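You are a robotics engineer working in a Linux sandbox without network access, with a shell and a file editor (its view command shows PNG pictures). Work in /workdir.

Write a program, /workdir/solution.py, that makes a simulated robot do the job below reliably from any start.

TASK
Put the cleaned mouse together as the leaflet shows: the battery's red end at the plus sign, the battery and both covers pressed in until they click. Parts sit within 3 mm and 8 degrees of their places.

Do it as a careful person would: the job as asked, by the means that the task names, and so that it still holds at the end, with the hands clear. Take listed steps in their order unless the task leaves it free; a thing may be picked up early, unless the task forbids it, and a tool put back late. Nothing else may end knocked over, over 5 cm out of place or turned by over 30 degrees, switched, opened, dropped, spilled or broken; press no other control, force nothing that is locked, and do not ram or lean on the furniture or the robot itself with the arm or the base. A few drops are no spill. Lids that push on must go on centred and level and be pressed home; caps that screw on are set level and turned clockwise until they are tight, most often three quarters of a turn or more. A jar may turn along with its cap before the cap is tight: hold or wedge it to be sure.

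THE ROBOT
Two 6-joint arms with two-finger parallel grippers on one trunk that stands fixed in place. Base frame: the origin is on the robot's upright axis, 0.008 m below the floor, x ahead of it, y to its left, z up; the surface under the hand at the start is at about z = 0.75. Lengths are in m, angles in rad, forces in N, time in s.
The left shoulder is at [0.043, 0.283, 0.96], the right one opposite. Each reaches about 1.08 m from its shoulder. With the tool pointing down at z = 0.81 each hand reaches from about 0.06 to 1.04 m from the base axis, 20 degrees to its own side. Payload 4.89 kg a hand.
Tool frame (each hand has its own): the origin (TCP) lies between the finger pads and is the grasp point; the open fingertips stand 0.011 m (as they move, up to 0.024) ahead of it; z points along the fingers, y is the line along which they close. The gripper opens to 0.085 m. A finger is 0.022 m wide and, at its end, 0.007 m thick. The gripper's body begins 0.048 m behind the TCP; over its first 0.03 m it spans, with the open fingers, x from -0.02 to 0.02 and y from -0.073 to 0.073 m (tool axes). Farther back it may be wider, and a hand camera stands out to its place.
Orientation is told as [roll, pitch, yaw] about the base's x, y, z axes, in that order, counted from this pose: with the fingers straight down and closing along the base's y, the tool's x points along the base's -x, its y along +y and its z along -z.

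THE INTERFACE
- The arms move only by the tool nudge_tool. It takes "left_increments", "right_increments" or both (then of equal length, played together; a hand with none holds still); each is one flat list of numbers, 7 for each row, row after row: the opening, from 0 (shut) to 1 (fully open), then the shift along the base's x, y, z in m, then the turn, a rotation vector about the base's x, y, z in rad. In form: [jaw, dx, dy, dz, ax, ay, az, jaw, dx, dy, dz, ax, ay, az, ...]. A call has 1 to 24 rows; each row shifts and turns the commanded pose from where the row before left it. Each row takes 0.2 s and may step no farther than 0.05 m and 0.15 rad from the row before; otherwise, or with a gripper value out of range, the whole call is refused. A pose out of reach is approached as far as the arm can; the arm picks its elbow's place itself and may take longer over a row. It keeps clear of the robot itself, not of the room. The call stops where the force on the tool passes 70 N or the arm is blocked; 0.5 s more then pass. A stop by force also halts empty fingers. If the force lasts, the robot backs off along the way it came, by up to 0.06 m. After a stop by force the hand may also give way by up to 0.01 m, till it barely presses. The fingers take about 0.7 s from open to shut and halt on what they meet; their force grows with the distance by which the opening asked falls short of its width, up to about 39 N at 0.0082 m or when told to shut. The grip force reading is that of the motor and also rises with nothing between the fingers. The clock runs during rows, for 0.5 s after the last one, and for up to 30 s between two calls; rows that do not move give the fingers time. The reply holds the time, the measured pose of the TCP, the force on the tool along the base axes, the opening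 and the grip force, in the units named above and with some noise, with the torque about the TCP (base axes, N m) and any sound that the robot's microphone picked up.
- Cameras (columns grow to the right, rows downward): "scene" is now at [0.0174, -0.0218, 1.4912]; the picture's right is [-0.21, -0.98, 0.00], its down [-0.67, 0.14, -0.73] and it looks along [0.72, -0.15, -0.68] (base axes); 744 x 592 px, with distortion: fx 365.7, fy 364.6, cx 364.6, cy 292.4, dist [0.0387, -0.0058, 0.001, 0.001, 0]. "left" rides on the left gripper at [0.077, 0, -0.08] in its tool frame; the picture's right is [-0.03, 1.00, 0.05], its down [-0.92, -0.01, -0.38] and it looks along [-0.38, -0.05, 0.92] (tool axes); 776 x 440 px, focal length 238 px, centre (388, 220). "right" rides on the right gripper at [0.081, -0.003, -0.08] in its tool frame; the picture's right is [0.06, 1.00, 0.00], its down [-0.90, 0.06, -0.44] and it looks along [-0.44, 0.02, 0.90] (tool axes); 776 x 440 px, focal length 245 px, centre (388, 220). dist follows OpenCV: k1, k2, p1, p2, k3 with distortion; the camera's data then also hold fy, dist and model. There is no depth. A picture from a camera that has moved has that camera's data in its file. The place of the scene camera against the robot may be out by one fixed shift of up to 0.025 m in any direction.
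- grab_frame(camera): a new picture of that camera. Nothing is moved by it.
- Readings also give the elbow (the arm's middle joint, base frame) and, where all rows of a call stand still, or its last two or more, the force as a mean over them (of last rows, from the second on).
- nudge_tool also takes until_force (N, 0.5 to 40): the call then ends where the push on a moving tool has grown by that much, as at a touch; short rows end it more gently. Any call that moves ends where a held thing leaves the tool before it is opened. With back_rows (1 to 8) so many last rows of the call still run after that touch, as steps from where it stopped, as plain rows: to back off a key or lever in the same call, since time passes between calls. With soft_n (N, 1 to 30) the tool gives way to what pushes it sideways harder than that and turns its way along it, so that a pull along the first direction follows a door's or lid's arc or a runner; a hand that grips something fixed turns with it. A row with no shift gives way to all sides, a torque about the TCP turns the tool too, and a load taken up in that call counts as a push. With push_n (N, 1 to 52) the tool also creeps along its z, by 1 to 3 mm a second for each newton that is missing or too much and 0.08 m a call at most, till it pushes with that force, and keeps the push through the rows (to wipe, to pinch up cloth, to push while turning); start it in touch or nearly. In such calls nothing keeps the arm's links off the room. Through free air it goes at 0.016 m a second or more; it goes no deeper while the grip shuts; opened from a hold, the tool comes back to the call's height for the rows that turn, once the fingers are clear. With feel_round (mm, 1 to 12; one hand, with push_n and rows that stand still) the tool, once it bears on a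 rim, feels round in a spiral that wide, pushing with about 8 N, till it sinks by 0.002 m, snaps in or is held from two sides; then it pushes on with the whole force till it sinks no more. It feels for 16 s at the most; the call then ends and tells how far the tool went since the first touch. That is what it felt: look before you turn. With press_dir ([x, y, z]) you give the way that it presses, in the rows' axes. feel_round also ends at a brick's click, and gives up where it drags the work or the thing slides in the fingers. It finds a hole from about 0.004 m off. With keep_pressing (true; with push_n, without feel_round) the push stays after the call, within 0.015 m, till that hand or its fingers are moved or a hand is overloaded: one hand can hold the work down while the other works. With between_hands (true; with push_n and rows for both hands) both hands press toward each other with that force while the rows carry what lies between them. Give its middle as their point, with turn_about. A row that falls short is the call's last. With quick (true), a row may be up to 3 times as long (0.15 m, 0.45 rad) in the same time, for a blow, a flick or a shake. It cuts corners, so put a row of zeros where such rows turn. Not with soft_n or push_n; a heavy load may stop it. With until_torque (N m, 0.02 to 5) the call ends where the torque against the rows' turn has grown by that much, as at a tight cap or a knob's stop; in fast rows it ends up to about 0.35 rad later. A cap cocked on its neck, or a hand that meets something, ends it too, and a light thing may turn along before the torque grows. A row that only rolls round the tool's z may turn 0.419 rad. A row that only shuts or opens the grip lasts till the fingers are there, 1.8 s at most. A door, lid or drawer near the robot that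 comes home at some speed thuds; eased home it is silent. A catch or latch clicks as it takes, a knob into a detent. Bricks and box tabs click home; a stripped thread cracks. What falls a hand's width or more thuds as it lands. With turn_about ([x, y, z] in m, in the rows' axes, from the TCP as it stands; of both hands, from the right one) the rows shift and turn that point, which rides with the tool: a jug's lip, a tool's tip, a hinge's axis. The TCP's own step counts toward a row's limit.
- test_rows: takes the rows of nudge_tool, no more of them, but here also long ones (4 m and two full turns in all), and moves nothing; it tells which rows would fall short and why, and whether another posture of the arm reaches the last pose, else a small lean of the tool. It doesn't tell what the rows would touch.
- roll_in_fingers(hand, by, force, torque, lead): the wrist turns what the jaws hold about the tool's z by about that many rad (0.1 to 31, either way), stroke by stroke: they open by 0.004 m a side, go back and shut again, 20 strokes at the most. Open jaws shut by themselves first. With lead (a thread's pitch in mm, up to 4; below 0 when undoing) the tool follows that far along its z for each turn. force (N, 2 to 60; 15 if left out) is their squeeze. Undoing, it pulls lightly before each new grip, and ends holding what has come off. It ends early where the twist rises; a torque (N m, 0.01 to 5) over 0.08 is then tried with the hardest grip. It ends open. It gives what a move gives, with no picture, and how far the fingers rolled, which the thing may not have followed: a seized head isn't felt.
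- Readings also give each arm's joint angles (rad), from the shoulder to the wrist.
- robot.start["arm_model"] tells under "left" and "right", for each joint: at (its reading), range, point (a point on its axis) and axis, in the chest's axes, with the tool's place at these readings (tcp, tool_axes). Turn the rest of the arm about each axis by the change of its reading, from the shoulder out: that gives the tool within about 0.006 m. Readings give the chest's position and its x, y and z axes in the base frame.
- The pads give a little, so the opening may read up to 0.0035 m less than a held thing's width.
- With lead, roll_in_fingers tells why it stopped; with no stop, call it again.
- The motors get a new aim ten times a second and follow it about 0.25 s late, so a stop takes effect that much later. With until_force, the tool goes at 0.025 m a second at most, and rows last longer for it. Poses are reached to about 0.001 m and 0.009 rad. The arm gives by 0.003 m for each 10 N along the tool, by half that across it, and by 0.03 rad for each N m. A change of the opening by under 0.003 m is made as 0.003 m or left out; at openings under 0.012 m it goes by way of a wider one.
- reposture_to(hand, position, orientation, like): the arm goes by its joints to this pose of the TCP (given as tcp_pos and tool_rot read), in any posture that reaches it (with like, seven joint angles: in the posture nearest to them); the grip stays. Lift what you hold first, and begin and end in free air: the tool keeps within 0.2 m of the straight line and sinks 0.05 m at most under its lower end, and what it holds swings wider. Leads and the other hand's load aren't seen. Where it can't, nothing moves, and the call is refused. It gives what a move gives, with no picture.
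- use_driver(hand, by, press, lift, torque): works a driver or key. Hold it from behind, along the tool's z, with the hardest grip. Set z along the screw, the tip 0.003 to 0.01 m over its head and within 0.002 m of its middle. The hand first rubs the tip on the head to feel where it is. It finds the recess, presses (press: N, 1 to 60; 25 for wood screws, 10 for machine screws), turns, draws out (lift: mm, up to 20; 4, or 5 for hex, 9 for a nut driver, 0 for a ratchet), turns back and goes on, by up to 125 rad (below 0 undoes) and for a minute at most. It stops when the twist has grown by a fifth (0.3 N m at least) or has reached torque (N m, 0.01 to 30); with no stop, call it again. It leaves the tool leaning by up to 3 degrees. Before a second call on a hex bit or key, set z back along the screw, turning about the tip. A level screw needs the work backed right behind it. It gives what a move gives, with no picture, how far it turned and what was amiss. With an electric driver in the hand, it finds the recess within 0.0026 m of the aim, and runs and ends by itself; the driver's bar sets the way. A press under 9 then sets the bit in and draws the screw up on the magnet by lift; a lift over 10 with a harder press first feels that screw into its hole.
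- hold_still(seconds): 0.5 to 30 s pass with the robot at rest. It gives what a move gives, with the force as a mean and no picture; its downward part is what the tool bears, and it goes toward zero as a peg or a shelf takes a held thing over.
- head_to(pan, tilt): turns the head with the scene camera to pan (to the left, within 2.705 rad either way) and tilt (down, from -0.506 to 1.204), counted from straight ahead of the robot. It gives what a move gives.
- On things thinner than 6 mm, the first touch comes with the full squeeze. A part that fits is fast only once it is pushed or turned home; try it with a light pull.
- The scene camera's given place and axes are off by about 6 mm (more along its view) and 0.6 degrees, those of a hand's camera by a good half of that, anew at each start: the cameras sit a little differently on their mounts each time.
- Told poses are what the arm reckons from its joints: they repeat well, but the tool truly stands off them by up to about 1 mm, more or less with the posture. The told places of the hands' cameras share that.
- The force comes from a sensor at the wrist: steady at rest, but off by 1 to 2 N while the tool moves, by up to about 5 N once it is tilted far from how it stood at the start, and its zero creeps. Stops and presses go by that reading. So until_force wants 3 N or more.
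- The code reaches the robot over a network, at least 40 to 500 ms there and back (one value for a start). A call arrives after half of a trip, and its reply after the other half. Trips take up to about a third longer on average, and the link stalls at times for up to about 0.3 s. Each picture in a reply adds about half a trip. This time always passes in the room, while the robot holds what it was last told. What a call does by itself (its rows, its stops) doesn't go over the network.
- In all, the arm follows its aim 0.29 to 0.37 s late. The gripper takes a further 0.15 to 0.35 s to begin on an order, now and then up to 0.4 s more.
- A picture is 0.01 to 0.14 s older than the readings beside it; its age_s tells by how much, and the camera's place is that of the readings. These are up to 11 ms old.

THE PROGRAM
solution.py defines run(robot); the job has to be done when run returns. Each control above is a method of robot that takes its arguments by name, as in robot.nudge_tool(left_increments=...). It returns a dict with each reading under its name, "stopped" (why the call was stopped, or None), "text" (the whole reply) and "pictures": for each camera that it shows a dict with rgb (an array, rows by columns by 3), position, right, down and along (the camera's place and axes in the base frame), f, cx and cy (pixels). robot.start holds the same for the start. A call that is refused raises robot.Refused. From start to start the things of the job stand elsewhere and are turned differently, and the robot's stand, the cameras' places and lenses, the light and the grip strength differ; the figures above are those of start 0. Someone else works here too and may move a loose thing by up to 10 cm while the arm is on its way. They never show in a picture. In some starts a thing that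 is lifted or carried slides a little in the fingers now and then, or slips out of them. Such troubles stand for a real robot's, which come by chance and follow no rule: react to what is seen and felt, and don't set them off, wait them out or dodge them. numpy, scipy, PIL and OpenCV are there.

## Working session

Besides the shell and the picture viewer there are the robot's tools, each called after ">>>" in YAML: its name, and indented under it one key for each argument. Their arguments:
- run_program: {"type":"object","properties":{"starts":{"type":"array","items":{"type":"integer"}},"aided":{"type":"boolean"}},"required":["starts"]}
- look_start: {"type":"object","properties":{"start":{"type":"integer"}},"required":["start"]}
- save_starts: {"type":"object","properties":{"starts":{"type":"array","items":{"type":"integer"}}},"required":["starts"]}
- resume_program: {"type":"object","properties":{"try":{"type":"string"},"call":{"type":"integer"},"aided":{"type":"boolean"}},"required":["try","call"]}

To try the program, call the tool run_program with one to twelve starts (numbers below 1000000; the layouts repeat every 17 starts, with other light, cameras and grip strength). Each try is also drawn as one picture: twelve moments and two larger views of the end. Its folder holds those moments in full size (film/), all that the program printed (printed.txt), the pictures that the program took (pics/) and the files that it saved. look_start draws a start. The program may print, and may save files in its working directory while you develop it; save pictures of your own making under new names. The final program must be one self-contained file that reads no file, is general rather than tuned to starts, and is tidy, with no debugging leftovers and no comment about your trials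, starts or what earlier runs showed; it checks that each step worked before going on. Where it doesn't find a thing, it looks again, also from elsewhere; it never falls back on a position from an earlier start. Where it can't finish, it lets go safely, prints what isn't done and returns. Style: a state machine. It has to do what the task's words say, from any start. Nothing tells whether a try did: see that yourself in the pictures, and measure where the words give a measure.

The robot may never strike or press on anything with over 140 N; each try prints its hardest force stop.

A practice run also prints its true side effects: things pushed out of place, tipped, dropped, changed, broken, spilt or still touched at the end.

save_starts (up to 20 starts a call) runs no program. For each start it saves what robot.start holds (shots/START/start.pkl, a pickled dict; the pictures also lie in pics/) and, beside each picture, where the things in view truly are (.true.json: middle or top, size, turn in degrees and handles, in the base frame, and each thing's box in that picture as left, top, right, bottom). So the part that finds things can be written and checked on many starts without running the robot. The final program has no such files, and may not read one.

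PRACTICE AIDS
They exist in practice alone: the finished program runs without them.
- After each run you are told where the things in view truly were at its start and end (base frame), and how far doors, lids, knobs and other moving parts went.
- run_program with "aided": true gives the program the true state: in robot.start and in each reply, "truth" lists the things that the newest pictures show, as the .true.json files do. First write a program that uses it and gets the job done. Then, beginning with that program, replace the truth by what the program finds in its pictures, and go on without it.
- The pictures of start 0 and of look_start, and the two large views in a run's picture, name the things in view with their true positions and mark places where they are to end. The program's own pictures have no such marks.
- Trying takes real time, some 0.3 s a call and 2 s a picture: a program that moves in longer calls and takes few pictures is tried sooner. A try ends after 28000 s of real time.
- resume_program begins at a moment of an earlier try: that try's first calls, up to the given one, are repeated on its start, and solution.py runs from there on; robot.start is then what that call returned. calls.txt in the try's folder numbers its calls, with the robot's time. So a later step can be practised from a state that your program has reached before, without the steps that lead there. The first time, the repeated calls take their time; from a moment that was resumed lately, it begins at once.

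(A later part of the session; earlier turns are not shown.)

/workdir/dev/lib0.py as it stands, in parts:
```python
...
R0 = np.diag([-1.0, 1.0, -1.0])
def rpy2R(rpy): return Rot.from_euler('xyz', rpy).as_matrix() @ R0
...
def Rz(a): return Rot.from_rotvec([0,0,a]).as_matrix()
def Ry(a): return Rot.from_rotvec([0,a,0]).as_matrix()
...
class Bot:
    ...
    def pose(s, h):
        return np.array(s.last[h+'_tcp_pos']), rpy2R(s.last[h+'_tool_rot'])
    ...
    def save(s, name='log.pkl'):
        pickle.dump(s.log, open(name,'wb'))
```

>>> run_program:
  starts: [0]
  aided: true

```text
start 0: the program ran to its end; ended at 18 s after 21 calls; force stops 0; side effects: none; picture: runs/002_start0/film.png
truly, at the start (base frame, m): mouse base middle [0.816, -0.137, 0.757], turned 177.0 degrees; circuit board middle [0.758, 0.025, 0.76], turned -76.0 degrees; scroll wheel middle [0.942, -0.043, 0.76], turned -154.0 degrees; mouse receiver middle [0.761, -0.094, 0.76], turned -150.0 degrees; mouse battery middle [0.796, -0.054, 0.757], turned -36.0 degrees; button cover middle [0.856, -0.327, 0.763], turned -161.0 degrees; palm cover middle [0.675, -0.27, 0.763], turned 112.0 degrees; parts rest middle [0.814, 0.153, 0.757], turned -42.0 degrees
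truly, at the end (base frame, m): mouse base middle [0.816, -0.137, 0.757], turned 177.0 degrees; circuit board middle [0.758, 0.025, 0.76], turned -76.0 degrees; scroll wheel middle [0.942, -0.043, 0.76], turned -154.0 degrees; mouse receiver middle [0.761, -0.094, 0.76], turned -150.0 degrees; mouse battery middle [0.796, -0.054, 0.757], turned -36.0 degrees; button cover middle [0.856, -0.327, 0.763], turned -161.0 degrees; palm cover middle [0.675, -0.27, 0.763], turned 112.0 degrees; leaflet middle [1.127, -0.162, 0.873], turned -99.0 degrees; parts rest middle [0.814, 0.153, 0.757], turned -42.0 degrees
1.117, 1.735, 1.573, 0.206]
right_elbow: [0.3002, -0.3628, 1.3059]
right joints allow a turn about the tool's z of: [2.793, -3.142]
chest position: [0.0001, 0.0001, 0.96]
chest axes: [[1.0, 0.0001, -0.0001], [-0.0001, 1.0, -0.0001], [0.0001, 0.0001, 1.0]]
head pan, tilt: [-0.208, 0.747]
dict_keys(['stopped', 'text', 'time', 'left_tcp_pos', 'left_tool_rot', 'left_contact_force', 'left_torque', 'left_finger_gap', 'left_gripper_force', 'left_joint angles', 'left_elbow', 'right_tcp_pos', 'right_tool_rot', 'right_contact_force', 'right_torque', 'right_finger_gap', 'right_gripper_force', 'right_joint angles', 'right_elbow', "right joints allow a turn about the tool's z of", 'chest position', 'chest axes', 'head pan, tilt', 'truth', 'pictures']) dict_keys([])
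time: 4.5
left_tcp_pos: [0.627, 0.2168, 1.0401]
left_tool_rot: [0.0, -0.002, -0.002]
left_contact_force: [-0.1, 0.1, 0.1]
left_torque: [0.0, -0.02, 0.01]
left_finger_gap: 0.0851
left_gripper_force: 0.1
left_joint angles: [0.12, 0.251, 0.0, 1.552, 1.803, 1.571, 0.119]
left_elbow: [0.164, 0.4, 1.3721]
right_tcp_pos: [0.9299, -0.1405, 0.9708]
right_tool_rot: [0.0, -0.899, 0.0]
right_contact_force: [2.9, 1.5, 1.7]
right_torque: [-0.16, 0.41, -0.17]
right_finger_gap: 0.0851
right_gripper_force: 0.0
right_joint angles: [0.206, 0.853, 0.0, 1.239, 2.983, 1.731, 0.129]
right_elbow: [0.3719, -0.3478, 1.239]
right joints allow a turn about the tool's z of: [2.793, -3.142]
chest position: [0.0, -0.0, 0.96]
chest axes: [[1.0, 0.0, 0.0], [0.0, 1.0, 0.0], [0.0, 0.0, 1.0]]
head pan, tilt: [-0.208, 0.747]
taken
dict_keys(['stopped', 'text', 'taken', 'truth', 'pictures']) dict_keys(['right'])
[1.0, -0.0299, 1.0308] [0.002, -0.901, 0.0] [0.319, 1.112, 0.0, 0.571, 2.559, 1.819, 0.202]
[1.0005, -0.0306, 0.9499] [0.004, -0.904, -0.002] [0.319, 1.173, 0.0, 0.66, 2.714, 1.817, 0.202]
[0.9996, -0.0292, 0.8694] [-0.011, -0.899, 0.01] [0.321, 1.271, 0.0, 0.672, 2.817, 1.824, 0.199]
[1.0001, -0.1407, 1.0296] [0.002, -0.899, 0.0] [0.187, 0.96, 0.0, 0.873, 2.724, 1.714, 0.117]
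[1.0003, -0.1404, 0.9501] [0.002, -0.903, 0.0] [0.188, 1.038, 0.0, 0.935, 2.868, 1.716, 0.117]
[1.0005, -0.1392, 0.8705] [0.004, -0.901, -0.009] [0.192, 1.143, 0.0, 0.942, 2.978, 1.724, 0.126]
[0.9994, -0.2505, 1.0296] [0.004, -0.894, -0.002] [0.047, 0.873, 0.0, 1.037, 2.801, 1.606, 0.03]
[1.0002, -0.2498, 0.9502] [0.0, -0.902, 0.0] [0.047, 0.96, 0.0, 1.093, 2.957, 1.607, 0.03]
[1.0, -0.2504, 0.8698] [0.0, -0.902, 0.0] [0.047, 1.07, 0.0, 1.107, 3.077, 1.607, 0.03]
```

```bash
cd /workdir && ls -R runs/002_start0 && head -c 3000 runs/002_start0/printed.txt; cat runs/002_start0/calls.txt | cut -c1-200
```

```text
runs/002_start0:
calls.txt
film
film.png
log.pkl
pics
printed.txt
solution.py

runs/002_start0/film:
00_0s.png
01_0s.png
02_6s.png
03_6s.png
04_6s.png
05_12s.png
06_12s.png
07_18s.png
08_18s.png
09_18s.png
10_18s.png
11_18s.png

runs/002_start0/pics:
000_left.json
000_left.png
000_right.json
000_right.png
000_scene.json
000_scene.png
003_right.json
003_right.png
006_right.json
006_right.png
008_right.json
008_right.png
010_right.json
010_right.png
012_right.json
012_right.png
015_right.json
015_right.png
017_right.json
017_right.png
019_right.json
019_right.png
021_right.json
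021_right.png
024_right.json
024_right.png
dict_keys(['stopped', 'text', 'time', 'left_tcp_pos', 'left_tool_rot', 'left_contact_force', 'left_torque', 'left_finger_gap', 'left_gripper_force', 'left_joint angles', 'left_elbow', 'right_tcp_pos', 'right_tool_rot', 'right_contact_force', 'right_torque', 'right_finger_gap', 'right_gripper_force', 'right_joint angles', 'right_elbow', 'chest position', 'chest axes', 'head pan, tilt', 'truth', 'pictures', 'arm_model'])
[{'name': 'mouse base', 'centre': [0.816, -0.137, 0.757], 'size': [0.11, 0.055, 0.014], 'yaw': 177.0, 'tilt': 0, 'foot_top_z': [0.75, 0.764]}, {'name': 'circuit board', 'centre': [0.758, 0.025, 0.76], 'size': [0.032, 0.034, 0.02], 'yaw': -76.0, 'tilt': 0, 'foot_top_z': [0.75, 0.77]}, {'name': 'scroll wheel', 'centre': [0.942, -0.043, 0.76], 'size': [0.021, 0.018, 0.021], 'yaw': -154.0, 'tilt': 0, 'foot_top_z': [0.75, 0.771]}, {'name': 'mouse receiver', 'centre': [0.761, -0.094, 0.76], 'size': [0.014, 0.006, 0.019], 'yaw': -150.0, 'tilt': 0, 'foot_top_z': [0.75, 0.769]}, {'name': 'mouse battery', 'centre': [0.796, -0.054, 0.757], 'size': [0.047, 0.013, 0.013], 'yaw': -36.0, 'tilt': 0, 'foot_top_z': [0.75, 0.763]}, {'name': 'button cover', 'centre': [0.856, -0.327, 0.763], 'size': [0.049, 0.055, 0.025], 'yaw': -161.0, 'tilt': 0, 'foot_top_z': [0.75, 0.775]}, {'name': 'palm cover', 'centre': [0.675, -0.27, 0.763], 'size': [0.06, 0.055, 0.026], 'yaw': 112.0, 'tilt': 0, 'foot_top_z': [0.75, 0.776]}, {'name': 'parts rest', 'centre': [0.814, 0.153, 0.757], 'size': [0.185, 0.076, 0.015], 'yaw': -42.0, 'tilt': 180, 'foot_top_z': [0.75, 0.765]}]
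time: 2.4
left_tcp_pos: [0.6271, 0.2168, 1.04]
left_tool_rot: [0.0, 0.0, -0.002]
left_contact_force: [0.5, 0.5, -0.2]
left_torque: [-0.06, 0.06, 0.01]
left_finger_gap: 0.0851
left_gripper_force: 0.1
left_joint angles: [0.12, 0.251, 0.0, 1.552, 1.803, 1.571, 0.119]
left_elbow: [0.164, 0.4, 1.3721]
right_tcp_pos: [0.7502, -0.1395, 0.9992]
right_tool_rot: [-0.002, 0.002, -0.002]
right_contact_force: [-0.2, 0.3, 0.0]
right_torque: [-0.02, -0.03, 0.0]
right_finger_gap: 0.0851
right_gripper_force: 0.0
right_joint angles: [0.206, 0.62, 0.0, 1.117, 1.735, 1.573, 0.206]
right_elbow: [0.3002, -0.3628, 1.3059]
right joints allow a turn about the tool's z of: [2.793, -3.142]
chest position: [0.0001, 0.0001, 0.96]
chest axes: [[1.0, 0.0001, -0.0001], [-0.0001, 1.0, -0.0001], [0.0001, 0.0001, 1.0]]
head pan, tilt: [-0.208, 0.747]
dict_keys(['stopped', 'text', 'time', 'left_tcp_pos', 'left_tool_rot', 'left_contact_force', 'left_torque', 'left_finger_gap', 'left_gripper_force', 'left_joint angles', 'left_elbow', 'right_tcp_pos', 'right_tool_rot', 'right_contact_force', 'right_torque', 'right_finger_gap', 'right_gripper_force', 'right_joint angles', 'right_elbow', "right joints allow a turn about the tool's z of", 'chest position', 'chest axes', 'head pan, tilt', 'truth', 'pictures']) dict_keys([])
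time: 4.5
left_tcp_pos: [0.627, 0.2168, 1.0401]
left_tool_rot: [0.0, -0.002, -0.002]
left_contact_force: [-0.1, 0.1, 0.11 2.4 s nudge_tool
2 4.5 s nudge_tool
3 4.6 s grab_frame
4 6.2 s nudge_tool
5 6.2 s grab_frame
6 7.6 s nudge_tool
7 7.7 s grab_frame
8 8.9 s nudge_tool
9 9.0 s grab_frame
10 10.8 s nudge_tool
11 10.9 s grab_frame
12 12.1 s nudge_tool
13 12.1 s grab_frame
14 13.5 s nudge_tool
15 13.6 s grab_frame
16 15.4 s nudge_tool
17 15.5 s grab_frame
18 16.6 s nudge_tool
19 16.7 s grab_frame
20 18.1 s nudge_tool
21 18.2 s grab_frame
```

View /workdir/runs/002_start0/film.png

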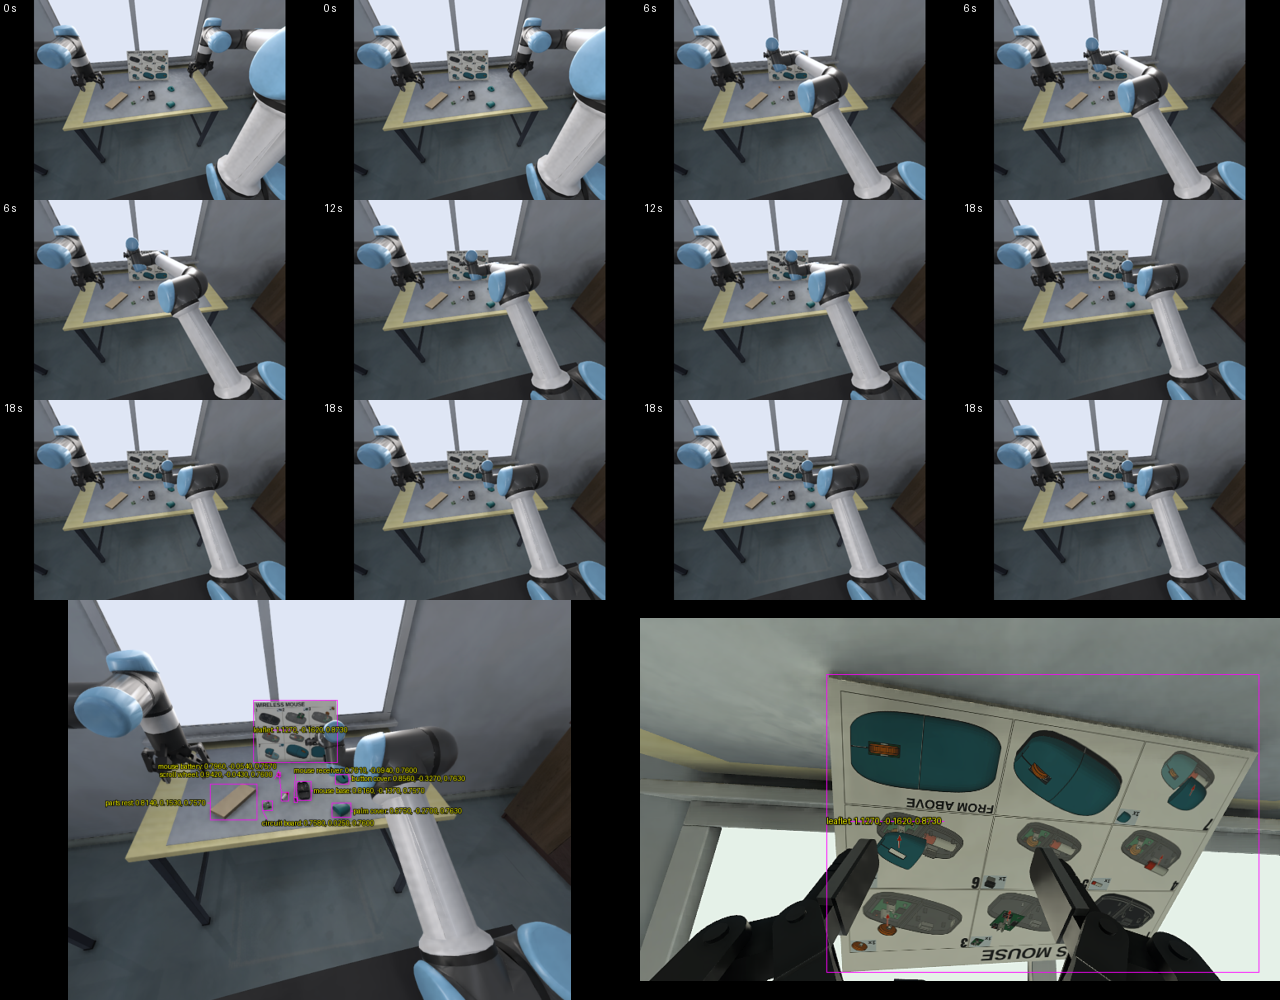

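```bash
cd /workdir && python3 -c "
import pickle, numpy as np, cv2
L=pickle.load(open('runs/002_start0/log.pkl','rb'))
print(L[1][2]['truth'])
print({k:v for k,v in L[1][2]['pictures']['right'].items() if k!='rgb'})
ims=[l[2]['pictures']['right']['rgb'][::-1,::-1] for l in L]
cv2.imwrite('view/leaf.png',np.vstack([np.hstack(ims[i*2:i*2+2]) for i in range(5)])[...,::-1])
"
```

```text
[{'name': 'mouse base', 'centre': [0.816, -0.137, 0.757], 'size': [0.11, 0.055, 0.014], 'yaw': 177.0, 'tilt': 0, 'foot_top_z': [0.75, 0.764]}, {'name': 'circuit board', 'centre': [0.758, 0.025, 0.76], 'size': [0.032, 0.034, 0.02], 'yaw': -76.0, 'tilt': 0, 'foot_top_z': [0.75, 0.77]}, {'name': 'scroll wheel', 'centre': [0.942, -0.043, 0.76], 'size': [0.021, 0.018, 0.021], 'yaw': -154.0, 'tilt': 0, 'foot_top_z': [0.75, 0.771]}, {'name': 'mouse receiver', 'centre': [0.761, -0.094, 0.76], 'size': [0.014, 0.006, 0.019], 'yaw': -150.0, 'tilt': 0, 'foot_top_z': [0.75, 0.769]}, {'name': 'mouse battery', 'centre': [0.796, -0.054, 0.757], 'size': [0.047, 0.013, 0.013], 'yaw': -36.0, 'tilt': 0, 'foot_top_z': [0.75, 0.763]}, {'name': 'button cover', 'centre': [0.856, -0.327, 0.763], 'size': [0.049, 0.055, 0.025], 'yaw': -161.0, 'tilt': 0, 'foot_top_z': [0.75, 0.775]}, {'name': 'palm cover', 'centre': [0.675, -0.27, 0.763], 'size': [0.06, 0.055, 0.026], 'yaw': 112.0, 'tilt': 0, 'foot_top_z': [0.75, 0.776]}, {'name': 'leaflet', 'centre': [1.127, -0.162, 0.873], 'size': [0.389, 0.178, 0.246], 'yaw': -99.0, 'tilt': 0, 'foot_top_z': [0.75, 0.996]}, {'name': 'parts rest', 'centre': [0.814, 0.153, 0.757], 'size': [0.185, 0.076, 0.015], 'yaw': -42.0, 'tilt': 180, 'foot_top_z': [0.75, 0.765]}]
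{'position': array([ 0.8868, -0.0323,  1.0179]), 'right': array([-0.0362,  0.998 , -0.0529]), 'down': array([0.2145, 0.0594, 0.9749]), 'along': array([ 0.9761,  0.0239, -0.2162]), 'f': 245.1, 'cx': 388.0, 'cy': 220.0, 'age_s': 0.105}
```

View /workdir/view/leaf.png

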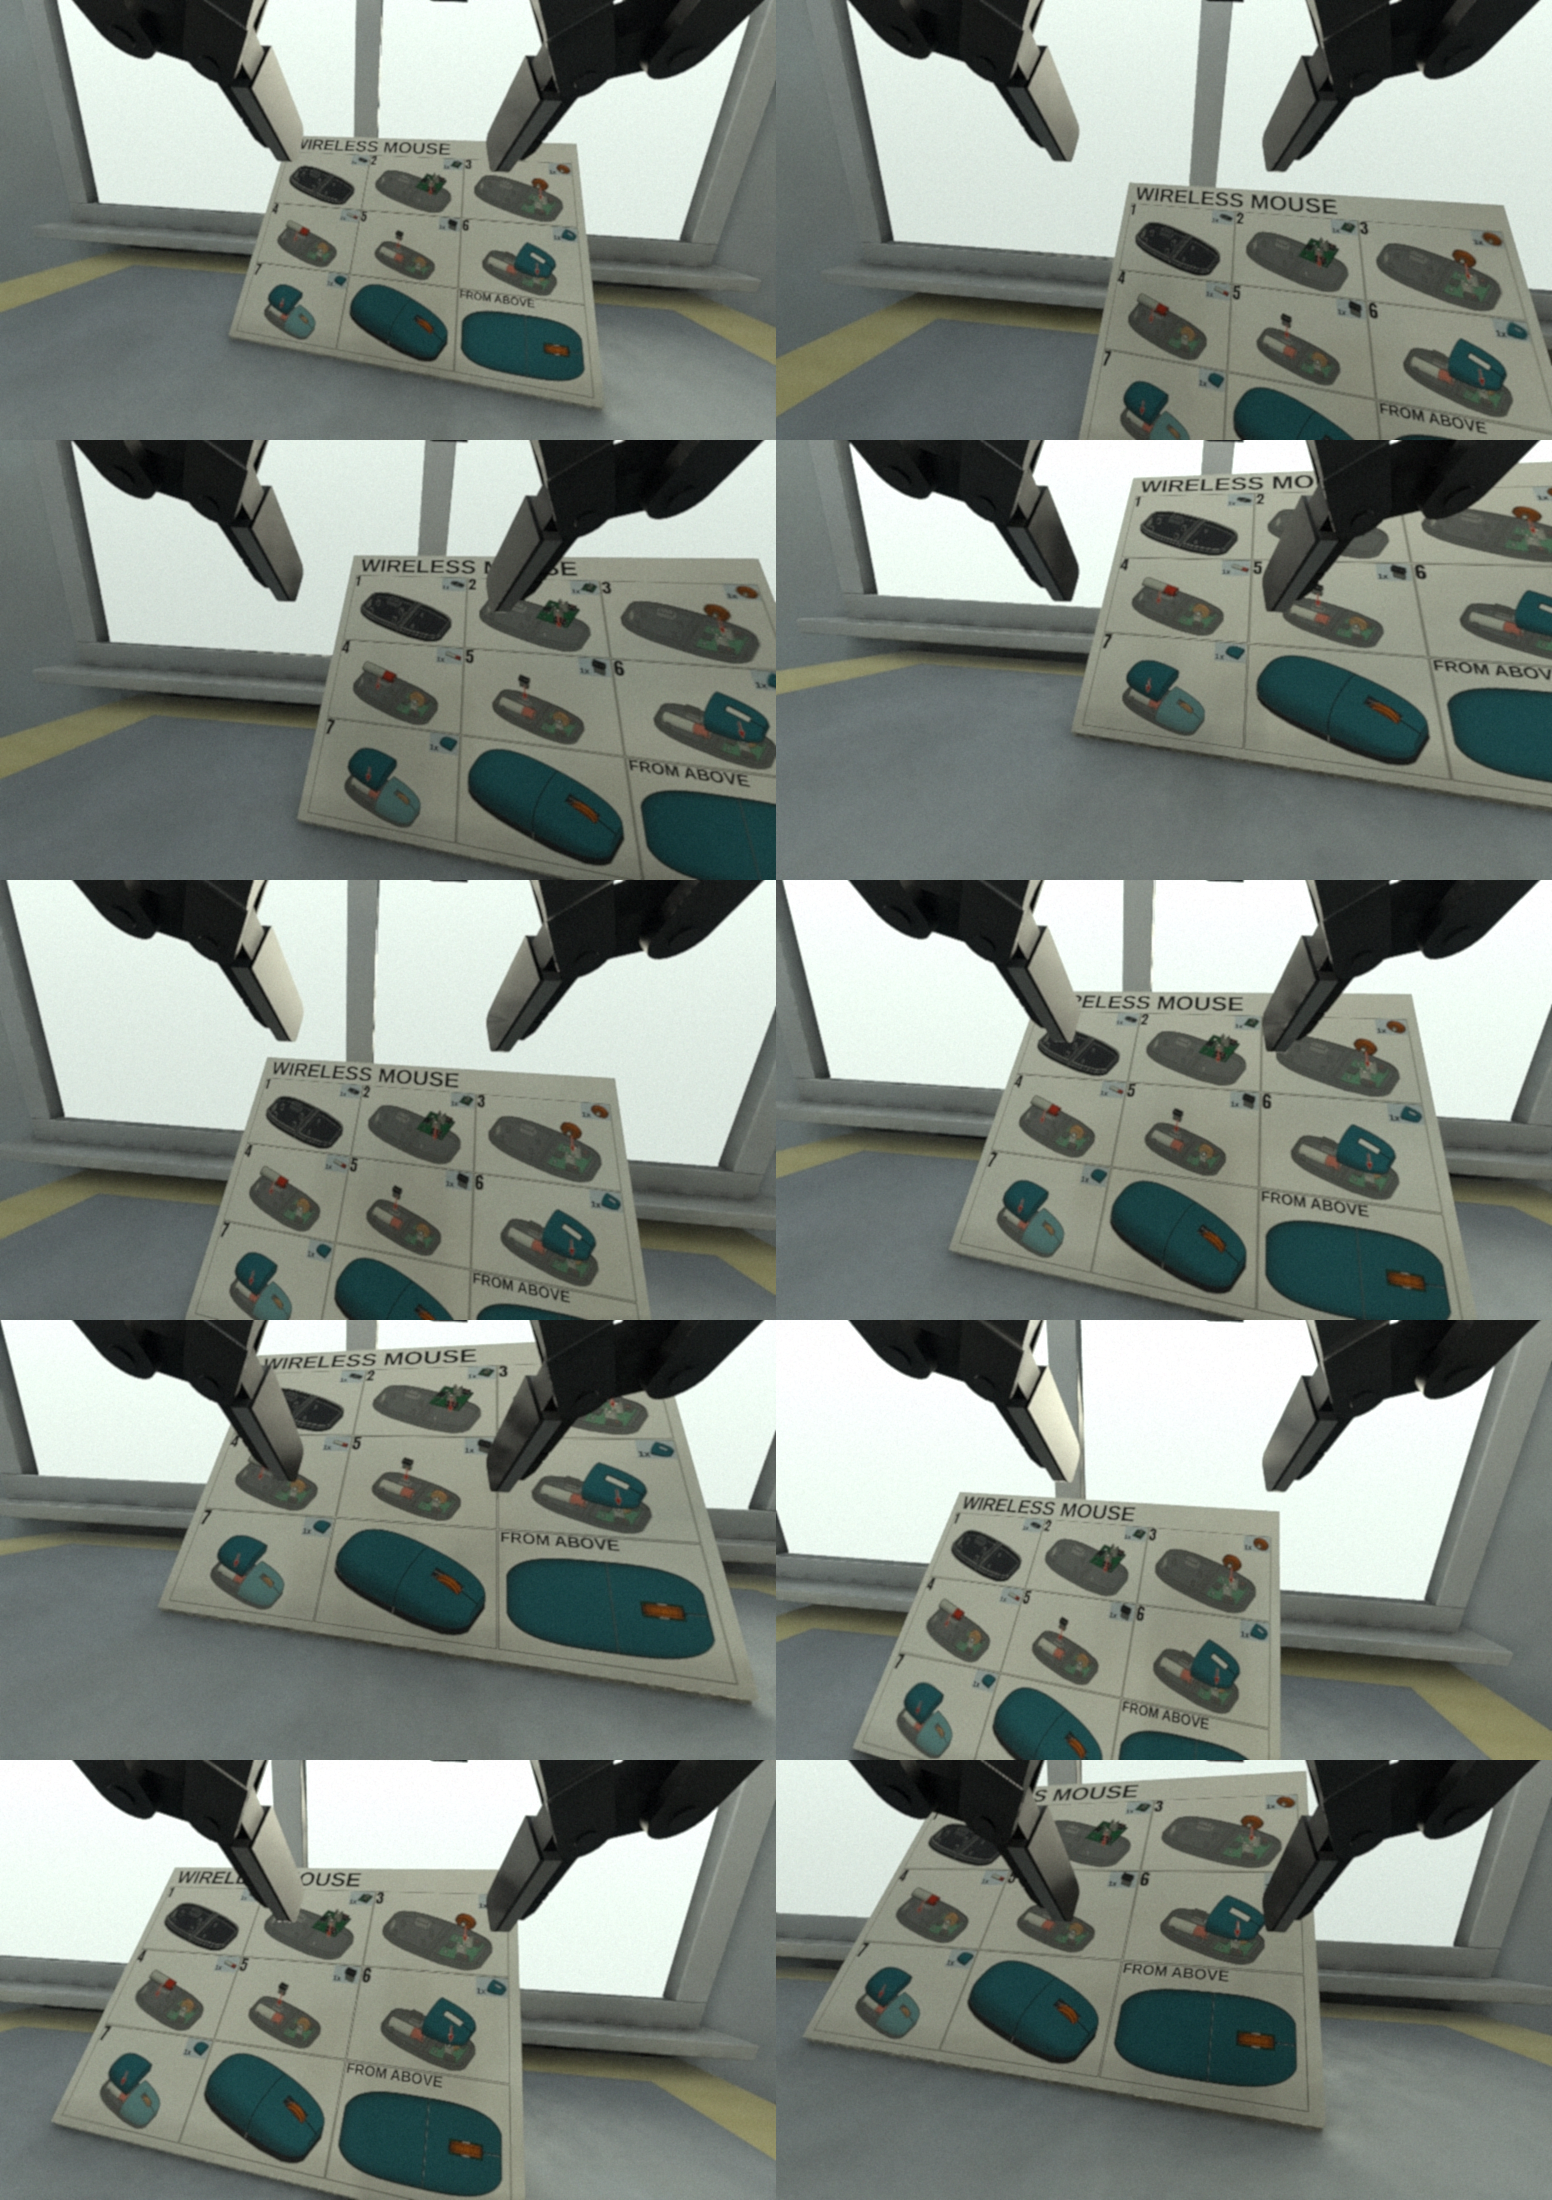

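```bash
cd /workdir && python3 -c "
import pickle, numpy as np, cv2
ims=[]
for i in [1,3,4,7,11,15,16,9]:
    s=pickle.load(open(f'shots/{i}/start.pkl','rb'))
    a=np.hstack([s['pictures'][k]['rgb'][100:380] for k in ('left','right')]).copy()
    cv2.putText(a,str(i),(10,30),0,1,(255,255,0),2)
    ims.append(a)
cv2.imwrite('view/all.png',np.vstack(ims)[...,::-1])
"
```

```text
(no output)
```

View /workdir/view/all.png

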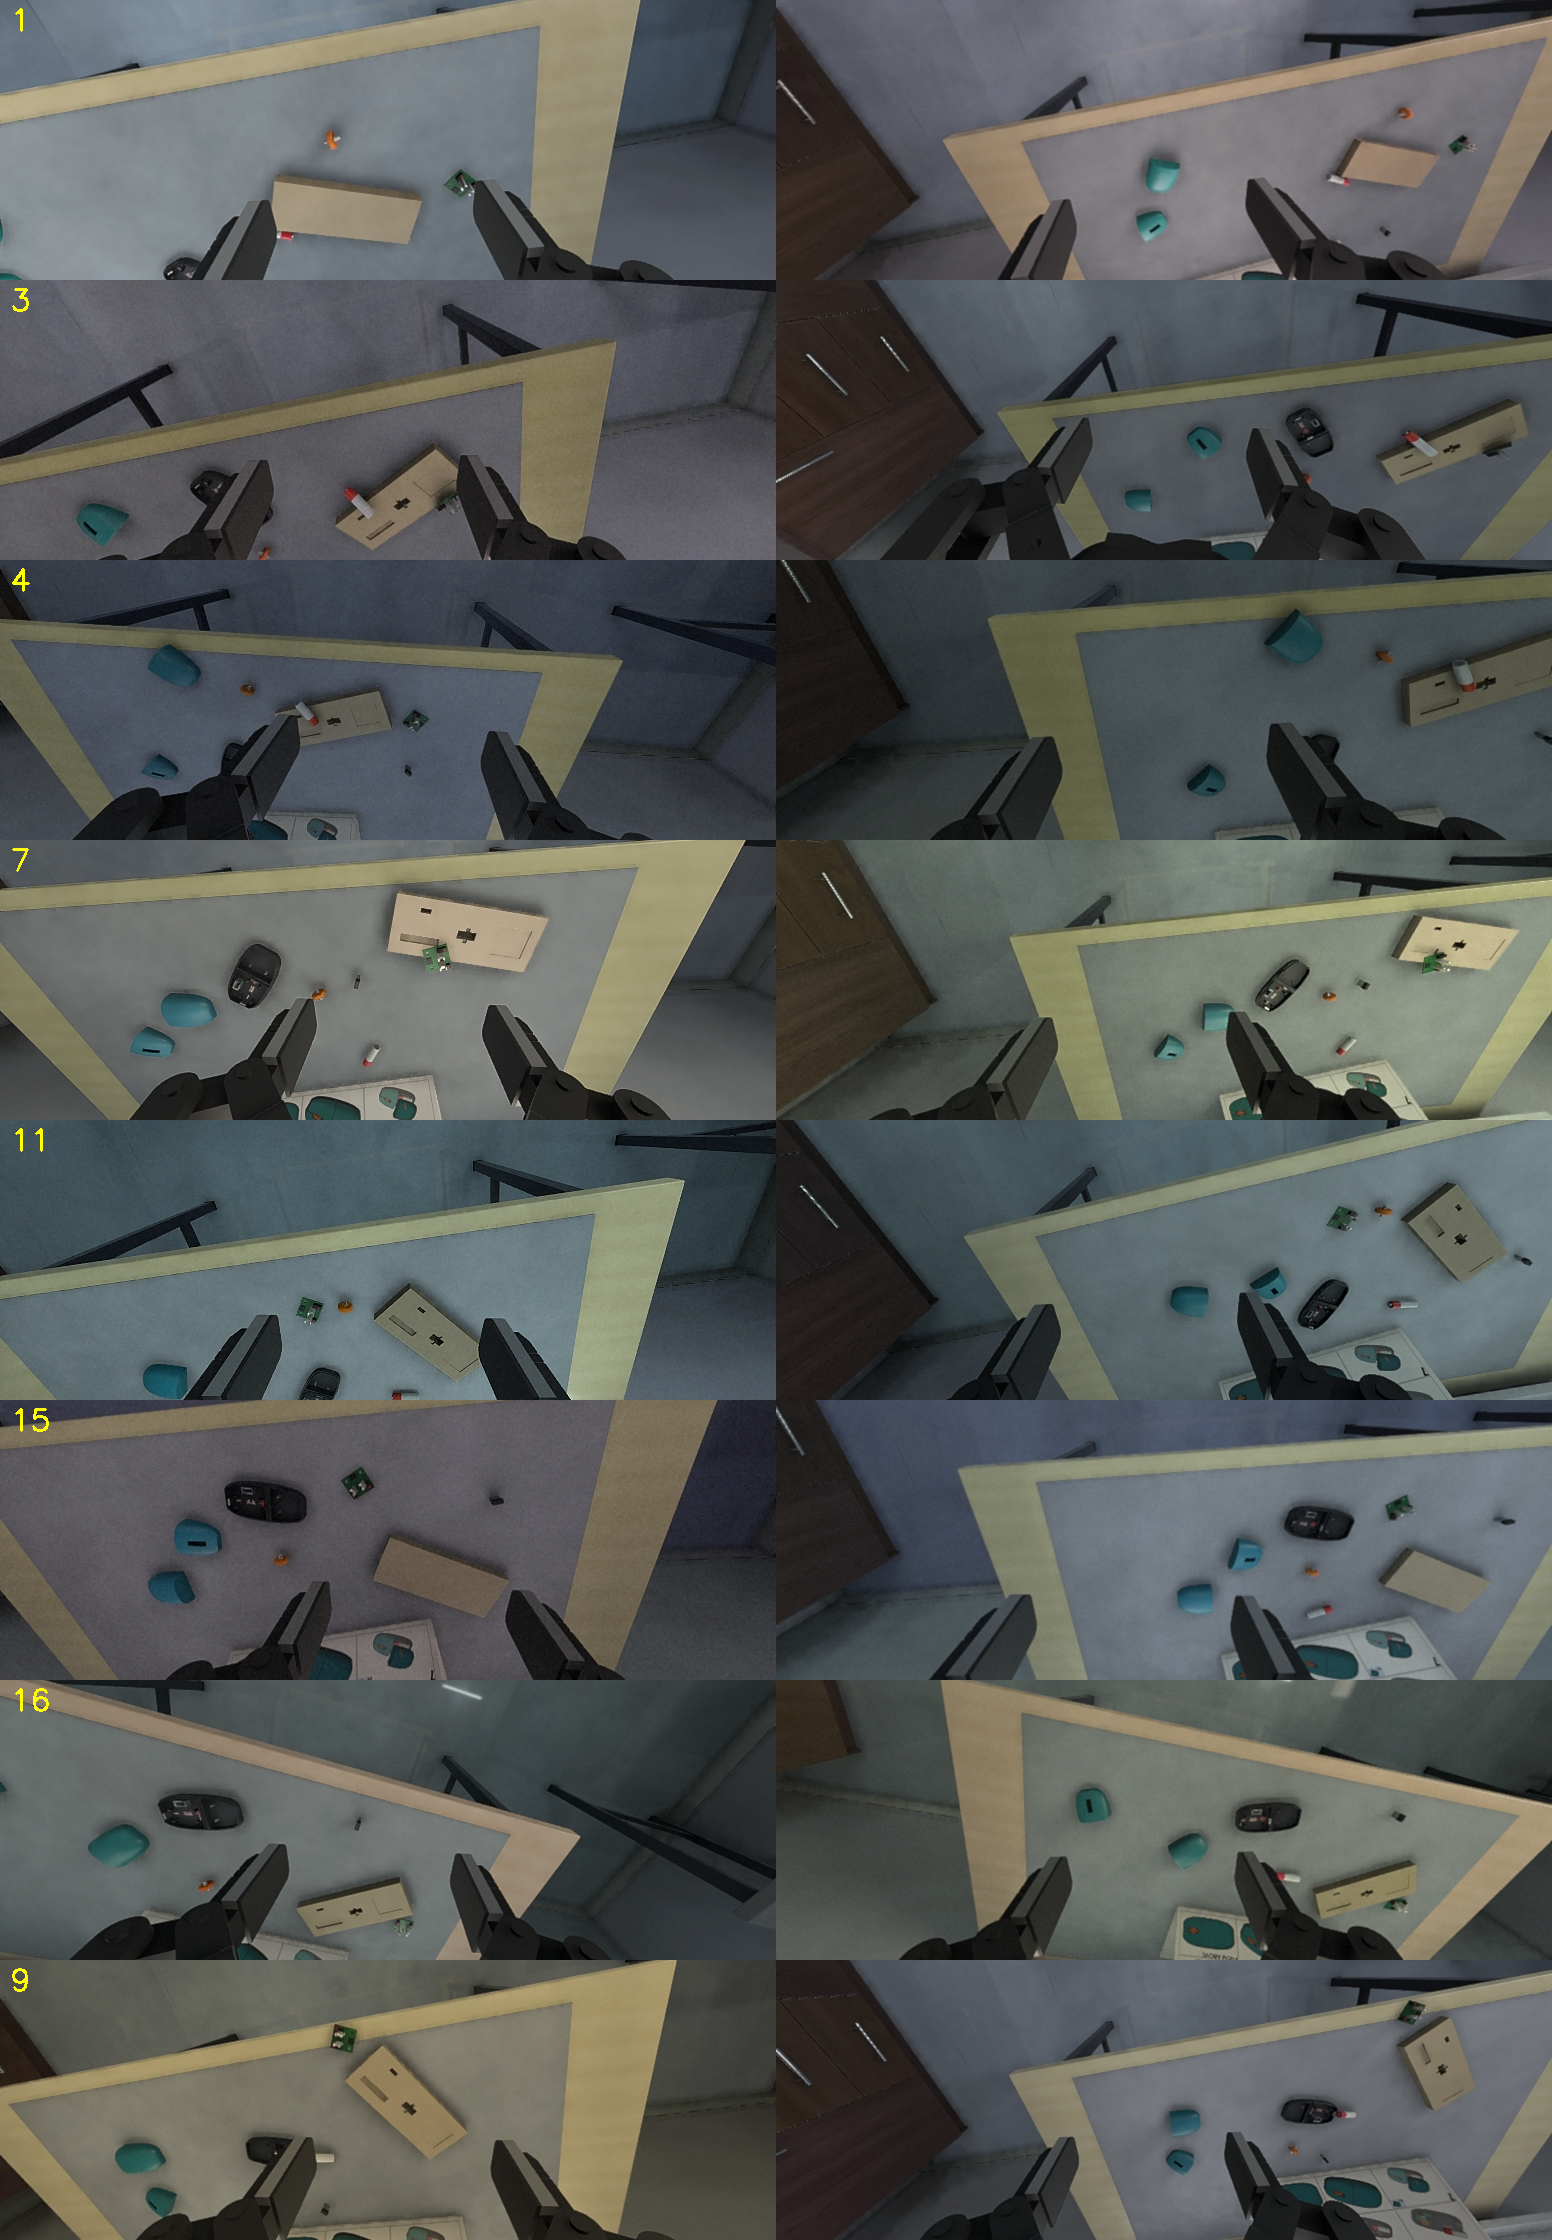

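>>> save_starts:
  starts: [17,18,19,20,21,22,23,24,25,26,27,28,29,30,31,32,33,34,37,54]

```text
shots/17: start.pkl, pics/000_scene.true.json, pics/000_right.true.json, pics/000_left.true.json
shots/18: start.pkl, pics/000_scene.true.json, pics/000_right.true.json, pics/000_left.true.json
shots/19: start.pkl, pics/000_scene.true.json, pics/000_right.true.json, pics/000_left.true.json
shots/20: start.pkl, pics/000_scene.true.json, pics/000_right.true.json, pics/000_left.true.json
shots/21: start.pkl, pics/000_scene.true.json, pics/000_right.true.json, pics/000_left.true.json
shots/22: start.pkl, pics/000_scene.true.json, pics/000_right.true.json, pics/000_left.true.json
shots/23: start.pkl, pics/000_scene.true.json, pics/000_right.true.json, pics/000_left.true.json
shots/24: start.pkl, pics/000_scene.true.json, pics/000_right.true.json, pics/000_left.true.json
shots/25: start.pkl, pics/000_scene.true.json, pics/000_right.true.json, pics/000_left.true.json
shots/26: start.pkl, pics/000_scene.true.json, pics/000_right.true.json, pics/000_left.true.json
shots/27: start.pkl, pics/000_scene.true.json, pics/000_right.true.json, pics/000_left.true.json
shots/28: start.pkl, pics/000_scene.true.json, pics/000_right.true.json, pics/000_left.true.json
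shots/29: start.pkl, pics/000_scene.true.json, pics/000_right.true.json, pics/000_left.true.json
shots/30: start.pkl, pics/000_scene.true.json, pics/000_right.true.json, pics/000_left.true.json
shots/31: start.pkl, pics/000_scene.true.json, pics/000_right.true.json, pics/000_left.true.json
shots/32: start.pkl, pics/000_scene.true.json, pics/000_right.true.json, pics/000_left.true.json
shots/33: start.pkl, pics/000_scene.true.json, pics/000_right.true.json, pics/000_left.true.json
shots/34: start.pkl, pics/000_scene.true.json, pics/000_right.true.json, pics/000_left.true.json
shots/37: start.pkl, pics/000_scene.true.json, pics/000_right.true.json, pics/000_left.true.json
shots/54: start.pkl, pics/000_scene.true.json, pics/000_right.true.json, pics/000_left.true.json
```

```bash
cd /workdir && cat > dev/truths.py <<'EOF'
import pickle, json, numpy as np, sys
def truth(i):
    T={}
    for c in ['scene','left','right']:
        for t in json.load(open(f'/workdir/shots/{i}/pics/000_{c}.true.json'))['things']:
            T[t['name']]=t
    return T
if __name__=='__main__':
  for i in map(int,sys.argv[1:]):
    s=pickle.load(open(f'shots/{i}/start.pkl','rb'))
    print('---',i,s['left_tcp_pos'],s['right_tcp_pos'],s['head pan, tilt'])
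    for n,t in truth(i).items():
        print('   ',n.ljust(16),t['centre'],t['size'],t['yaw'],t['tilt'],t['foot_top_z'])
EOF
python3 dev/truths.py 0 17 34 3 20 37 54
```

```text
--- 0 [0.6271, 0.2163, 1.0401] [0.623, -0.4051, 1.0416] [-0.208, 0.747]
    mouse base       [0.816, -0.137, 0.757] [0.11, 0.055, 0.014] 177.0 0 [0.75, 0.764]
    circuit board    [0.758, 0.025, 0.76] [0.032, 0.034, 0.02] -76.0 0 [0.75, 0.77]
    scroll wheel     [0.942, -0.043, 0.76] [0.021, 0.018, 0.021] -154.0 0 [0.75, 0.771]
    mouse receiver   [0.761, -0.094, 0.76] [0.014, 0.006, 0.019] -150.0 0 [0.75, 0.769]
    mouse battery    [0.796, -0.054, 0.757] [0.047, 0.013, 0.013] -36.0 0 [0.75, 0.763]
    button cover     [0.856, -0.327, 0.763] [0.049, 0.055, 0.025] -161.0 0 [0.75, 0.775]
    palm cover       [0.675, -0.27, 0.763] [0.06, 0.055, 0.026] 112.0 0 [0.75, 0.776]
    parts rest       [0.814, 0.153, 0.757] [0.185, 0.076, 0.015] -42.0 180 [0.75, 0.765]
--- 17 [0.5374, 0.158, 1.0359] [0.5718, -0.2941, 1.0459] [-0.162, 0.747]
    mouse base       [0.816, -0.137, 0.757] [0.11, 0.055, 0.014] 177.0 0 [0.75, 0.764]
    circuit board    [0.758, 0.025, 0.76] [0.032, 0.034, 0.02] -76.0 0 [0.75, 0.77]
    scroll wheel     [0.942, -0.043, 0.76] [0.021, 0.018, 0.021] -154.0 0 [0.75, 0.771]
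    mouse receiver   [0.761, -0.094, 0.76] [0.014, 0.006, 0.019] -150.0 0 [0.75, 0.769]
    mouse battery    [0.796, -0.054, 0.757] [0.047, 0.013, 0.013] -36.0 0 [0.75, 0.763]
    button cover     [0.856, -0.327, 0.763] [0.049, 0.055, 0.025] -161.0 0 [0.75, 0.775]
    palm cover       [0.675, -0.27, 0.763] [0.06, 0.055, 0.026] 112.0 0 [0.75, 0.776]
    parts rest       [0.814, 0.153, 0.757] [0.185, 0.076, 0.015] -42.0 180 [0.75, 0.765]
--- 34 [0.5766, 0.1749, 1.0251] [0.5207, -0.297, 0.9963] [-0.435, 0.887]
    mouse base       [0.816, -0.137, 0.757] [0.11, 0.055, 0.014] 177.0 0 [0.75, 0.764]
    circuit board    [0.758, 0.026, 0.76] [0.032, 0.034, 0.02] -76.0 0 [0.75, 0.77]
    scroll wheel     [0.942, -0.043, 0.76] [0.021, 0.018, 0.021] -153.0 0 [0.75, 0.771]
    mouse receiver   [0.761, -0.094, 0.76] [0.014, 0.006, 0.019] -150.0 0 [0.75, 0.769]
    mouse battery    [0.796, -0.053, 0.757] [0.047, 0.013, 0.013] -36.0 0 [0.75, 0.763]
    button cover     [0.856, -0.326, 0.763] [0.049, 0.055, 0.025] -161.0 0 [0.75, 0.775]
    palm cover       [0.675, -0.269, 0.763] [0.06, 0.055, 0.026] 112.0 0 [0.75, 0.776]
    parts rest       [0.814, 0.154, 0.757] [0.185, 0.076, 0.015] -42.0 180 [0.75, 0.765]
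--- 3 [0.4999, 0.3278, 0.9778] [0.5389, -0.1546, 1.036] [0.204, 0.55]
    mouse base       [0.74, 0.116, 0.745] [0.124, 0.062, 0.016] 41.0 0 [0.737, 0.753]
    circuit board    [0.743, 0.449, 0.763] [0.036, 0.039, 0.023] -25.0 42 [0.737, 0.788]
    scroll wheel     [0.859, 0.141, 0.749] [0.024, 0.02, 0.024] -43.0 0 [0.737, 0.761]
    mouse receiver   [0.894, 0.086, 0.748] [0.015, 0.007, 0.022] -132.0 0 [0.737, 0.759]
    mouse battery    [0.737, 0.307, 0.757] [0.054, 0.015, 0.015] -123.0 31 [0.736, 0.777]
    button cover     [0.774, -0.093, 0.752] [0.055, 0.062, 0.029] -133.0 0 [0.737, 0.766]
    palm cover       [0.982, -0.234, 0.752] [0.068, 0.062, 0.03] 94.0 0 [0.737, 0.767]
    parts rest       [0.748, 0.371, 0.746] [0.21, 0.086, 0.017] -46.0 0 [0.737, 0.755]
--- 20 [0.5502, 0.258, 1.0635] [0.5433, -0.1379, 1.0625] [0.113, 0.754]
    mouse base       [0.74, 0.116, 0.745] [0.124, 0.062, 0.016] 41.0 0 [0.737, 0.753]
    circuit board    [0.743, 0.449, 0.763] [0.036, 0.039, 0.023] -25.0 42 [0.737, 0.788]
    scroll wheel     [0.859, 0.141, 0.749] [0.024, 0.02, 0.024] -43.0 0 [0.737, 0.761]
    mouse receiver   [0.894, 0.086, 0.748] [0.015, 0.007, 0.022] -132.0 0 [0.737, 0.759]
    mouse battery    [0.737, 0.307, 0.757] [0.054, 0.015, 0.015] -123.0 31 [0.736, 0.777]
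    button cover     [0.774, -0.093, 0.752] [0.055, 0.062, 0.029] -133.0 0 [0.737, 0.766]
    palm cover       [0.982, -0.234, 0.752] [0.068, 0.062, 0.03] 94.0 0 [0.737, 0.767]
    parts rest       [0.748, 0.371, 0.746] [0.21, 0.086, 0.017] -46.0 0 [0.737, 0.755]
--- 37 [0.6187, 0.3986, 1.0315] [0.659, -0.1662, 0.9849] [0.106, 0.752]
    mouse base       [0.74, 0.116, 0.745] [0.124, 0.062, 0.016] 41.0 0 [0.737, 0.753]
    circuit board    [0.743, 0.449, 0.763] [0.036, 0.039, 0.023] -25.0 42 [0.737, 0.788]
    scroll wheel     [0.859, 0.141, 0.749] [0.024, 0.02, 0.024] -43.0 0 [0.737, 0.761]
    mouse receiver   [0.894, 0.086, 0.748] [0.015, 0.007, 0.022] -132.0 0 [0.737, 0.759]
    mouse battery    [0.737, 0.307, 0.757] [0.054, 0.015, 0.015] -123.0 31 [0.736, 0.777]
    button cover     [0.774, -0.093, 0.752] [0.055, 0.062, 0.029] -133.0 0 [0.737, 0.766]
    palm cover       [0.982, -0.234, 0.752] [0.068, 0.062, 0.03] 94.0 0 [0.737, 0.767]
    parts rest       [0.748, 0.371, 0.746] [0.21, 0.086, 0.017] -46.0 0 [0.737, 0.755]
--- 54 [0.6816, 0.3861, 0.9751] [0.5847, -0.1835, 0.9966] [0.229, 0.866]
    mouse base       [0.74, 0.116, 0.745] [0.124, 0.062, 0.016] 41.0 0 [0.737, 0.753]
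    circuit board    [0.742, 0.45, 0.763] [0.036, 0.039, 0.023] -25.0 42 [0.737, 0.788]
    scroll wheel     [0.859, 0.141, 0.749] [0.024, 0.02, 0.024] -43.0 0 [0.737, 0.761]
    mouse receiver   [0.894, 0.087, 0.748] [0.015, 0.007, 0.022] -131.0 0 [0.737, 0.759]
    mouse battery    [0.737, 0.307, 0.757] [0.054, 0.015, 0.015] -123.0 31 [0.736, 0.777]
    button cover     [0.774, -0.093, 0.752] [0.055, 0.062, 0.029] -132.0 0 [0.737, 0.766]
    palm cover       [0.982, -0.233, 0.752] [0.068, 0.062, 0.03] 94.0 0 [0.737, 0.767]
    parts rest       [0.748, 0.371, 0.746] [0.21, 0.086, 0.017] -46.0 0 [0.737, 0.755]
```

```bash
cd /workdir && cat >> dev/lib0.py <<'EOF'

def wrap(a): return (a + np.pi) % (2*np.pi) - np.pi
class Kin:
    """six-joint arm: turn, three parallel hinges, wrist bend, wrist roll"""
    def __init__(s, m, chest):
        keep=[0,1,3,4,5,6]
        s.q0=np.array(m['at'])[keep]; s.rng=np.array(m['range'])[keep]
        s.P=np.array(m['point'])[keep]+chest; s.A=np.array(m['axis'])[keep]
        s.A/=np.linalg.norm(s.A,axis=1)[:,None]
        s.tcp=np.array(m['tcp'])+chest; s.R=Rot.from_matrix(np.array(m['tool_axes']).T).as_matrix()
    def fk(s,q):
        R=np.eye(3); t=np.zeros(3); P=[];A=[]
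        for i in range(6):
            P.append(R@s.P[i]+t); A.append(R@s.A[i])
            Q=Rot.from_rotvec(s.A[i]*(q[i]-s.q0[i])).as_matrix()
            t=R@(s.P[i]-Q@s.P[i])+t; R=R@Q
        return R@s.tcp+t, R@s.R, np.array(P), np.array(A)
    def ik(s,p,R,q):
        q=np.array(q,float)
        for it in range(30):
            p0,R1,P,A=s.fk(q)
            e=np.r_[p-p0,Rot.from_matrix(R@R1.T).as_rotvec()]
            if np.abs(e).max()<1e-5: return q
            J=np.c_[np.cross(A,p0-P),A].T
            dq=J.T@np.linalg.solve(J@J.T+1e-5*np.eye(6),e)
            q+=dq*min(1,0.4/np.abs(dq).max())
        return None
    def seed(s,p,R):
        # start from the tool-down posture with the wrist roll that suits R
        q=s.q0.copy(); d=p-s.P[0]; d0=s.tcp-s.P[0]
        dh=np.arctan2(d[1],d[0])-np.arctan2(d0[1],d0[0])
        q[0]+=dh*s.A[0,2]
        M=R@s.R.T; yaw=np.arctan2(M[1,0]-M[0,1],M[0,0]+M[1,1])
        q[5]=wrap(q[5]+(yaw-dh)*np.sign(s.A[5,2]))
        return q
    def solve(s,p,R,margin=0.08):
        q=s.ik(p,R,s.seed(p,R))
        if q is None: return None
        q[5]=wrap(q[5])
        if (q<s.rng[:,0]+margin).any() or (q>s.rng[:,1]-margin).any() or q[2]<0.25 or not 0.35<q[4]<2.8: return None
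        return q
def jq(b,h): return np.array(b.last[h+'_joint angles'])[[0,1,3,4,5,6]]
def jmove(b,K,h,p,R,lift=0.0):
    q1=K[h].solve(p,R)
    if q1 is None: return None
    q0=jq(b,h); p0,Rc=b.pose(h)
    n=int(max(2,np.ceil(np.abs(q1-q0).sum()/0.2),np.ceil(np.linalg.norm(p-p0)/0.04)))
    while True:
        rows=[]; pp,Rp=p0,Rc
        for i in range(1,n+1):
            u=i/n
            pi,Ri=(p,R) if i==n else K[h].fk(q0+(q1-q0)*u)[:2]
            pi=np.array(pi); pi[2]=max(pi[2],p0[2]+(p[2]-p0[2])*u)+lift*np.sin(np.pi*u)
            rows.append([b.jaw[h],*(pi-pp),*Rot.from_matrix(Ri@Rp.T).as_rotvec()]); pp,Rp=pi,Ri
        a=np.array(rows)
        if np.linalg.norm(a[:,1:4],axis=1).max()<0.048 and np.linalg.norm(a[:,4:],axis=1).max()<0.145: break
        n+=1
    rows.append([b.jaw[h],0,0,0,0,0,0]); rows.append([b.jaw[h],0,0,0,0,0,0])
    return b.rows(h,rows)
def mount(b,h):
    s=b.r.start; pic=s['pictures'][h]; p=np.array(s[h+'_tcp_pos']); R=rpy2R(s[h+'_tool_rot'])
    return R.T@(pic['position']-p), R.T@np.c_[pic['right'],pic['down'],pic['along']]
EOF
cat > dev/ex2.py <<'EOF'
def run(robot):
    b = Bot(robot)
    K={h:Kin(robot.start['arm_model'][h],np.array(robot.start['chest position'])) for h in ('left','right')}
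    T={t['name']:t for t in robot.start['truth']}
    z0=T['mouse base']['foot_top_z'][0]
    home={h:b.pose(h) for h in K}
    for name,h in [('mouse base','left'),('scroll wheel','left'),('mouse receiver','left'),('circuit board','left'),('mouse battery','left'),(None,'left'),('mouse base','right'),('palm cover','right'),('button cover','right')]:
        if name is None:
            jmove(b,K,h,np.array([0.55,0.4,1.0]),R0); continue
        c=np.array(T[name]['centre']); cp,cR=mount(b,h)
        for k,(tilt,hc,dist) in enumerate([(0,0.13,0.03),(0.55,0.075,0.035),(0.9,0.055,0.075)]):
            yaws=np.radians(np.arange(-200,160,30)+ (0 if h=='left' else 50))
            for yaw in (yaws if k%2==0 else yaws[::-1]):
                R=Rz(yaw)@Ry(-tilt)@R0
                cam=np.r_[c[:2],T[name]['foot_top_z'][0]]+Rz(yaw)@[-dist,0,hc]
                p=cam-R@cp
                r=jmove(b,K,h,p,R,lift=0.02)
                if r is None: continue
                g=robot.grab_frame(camera=h)
                b.log.append((name,h,r,g))
    b.save()
EOF
cat dev/lib0.py dev/ex2.py > solution.py
```

```text
(no output)
```

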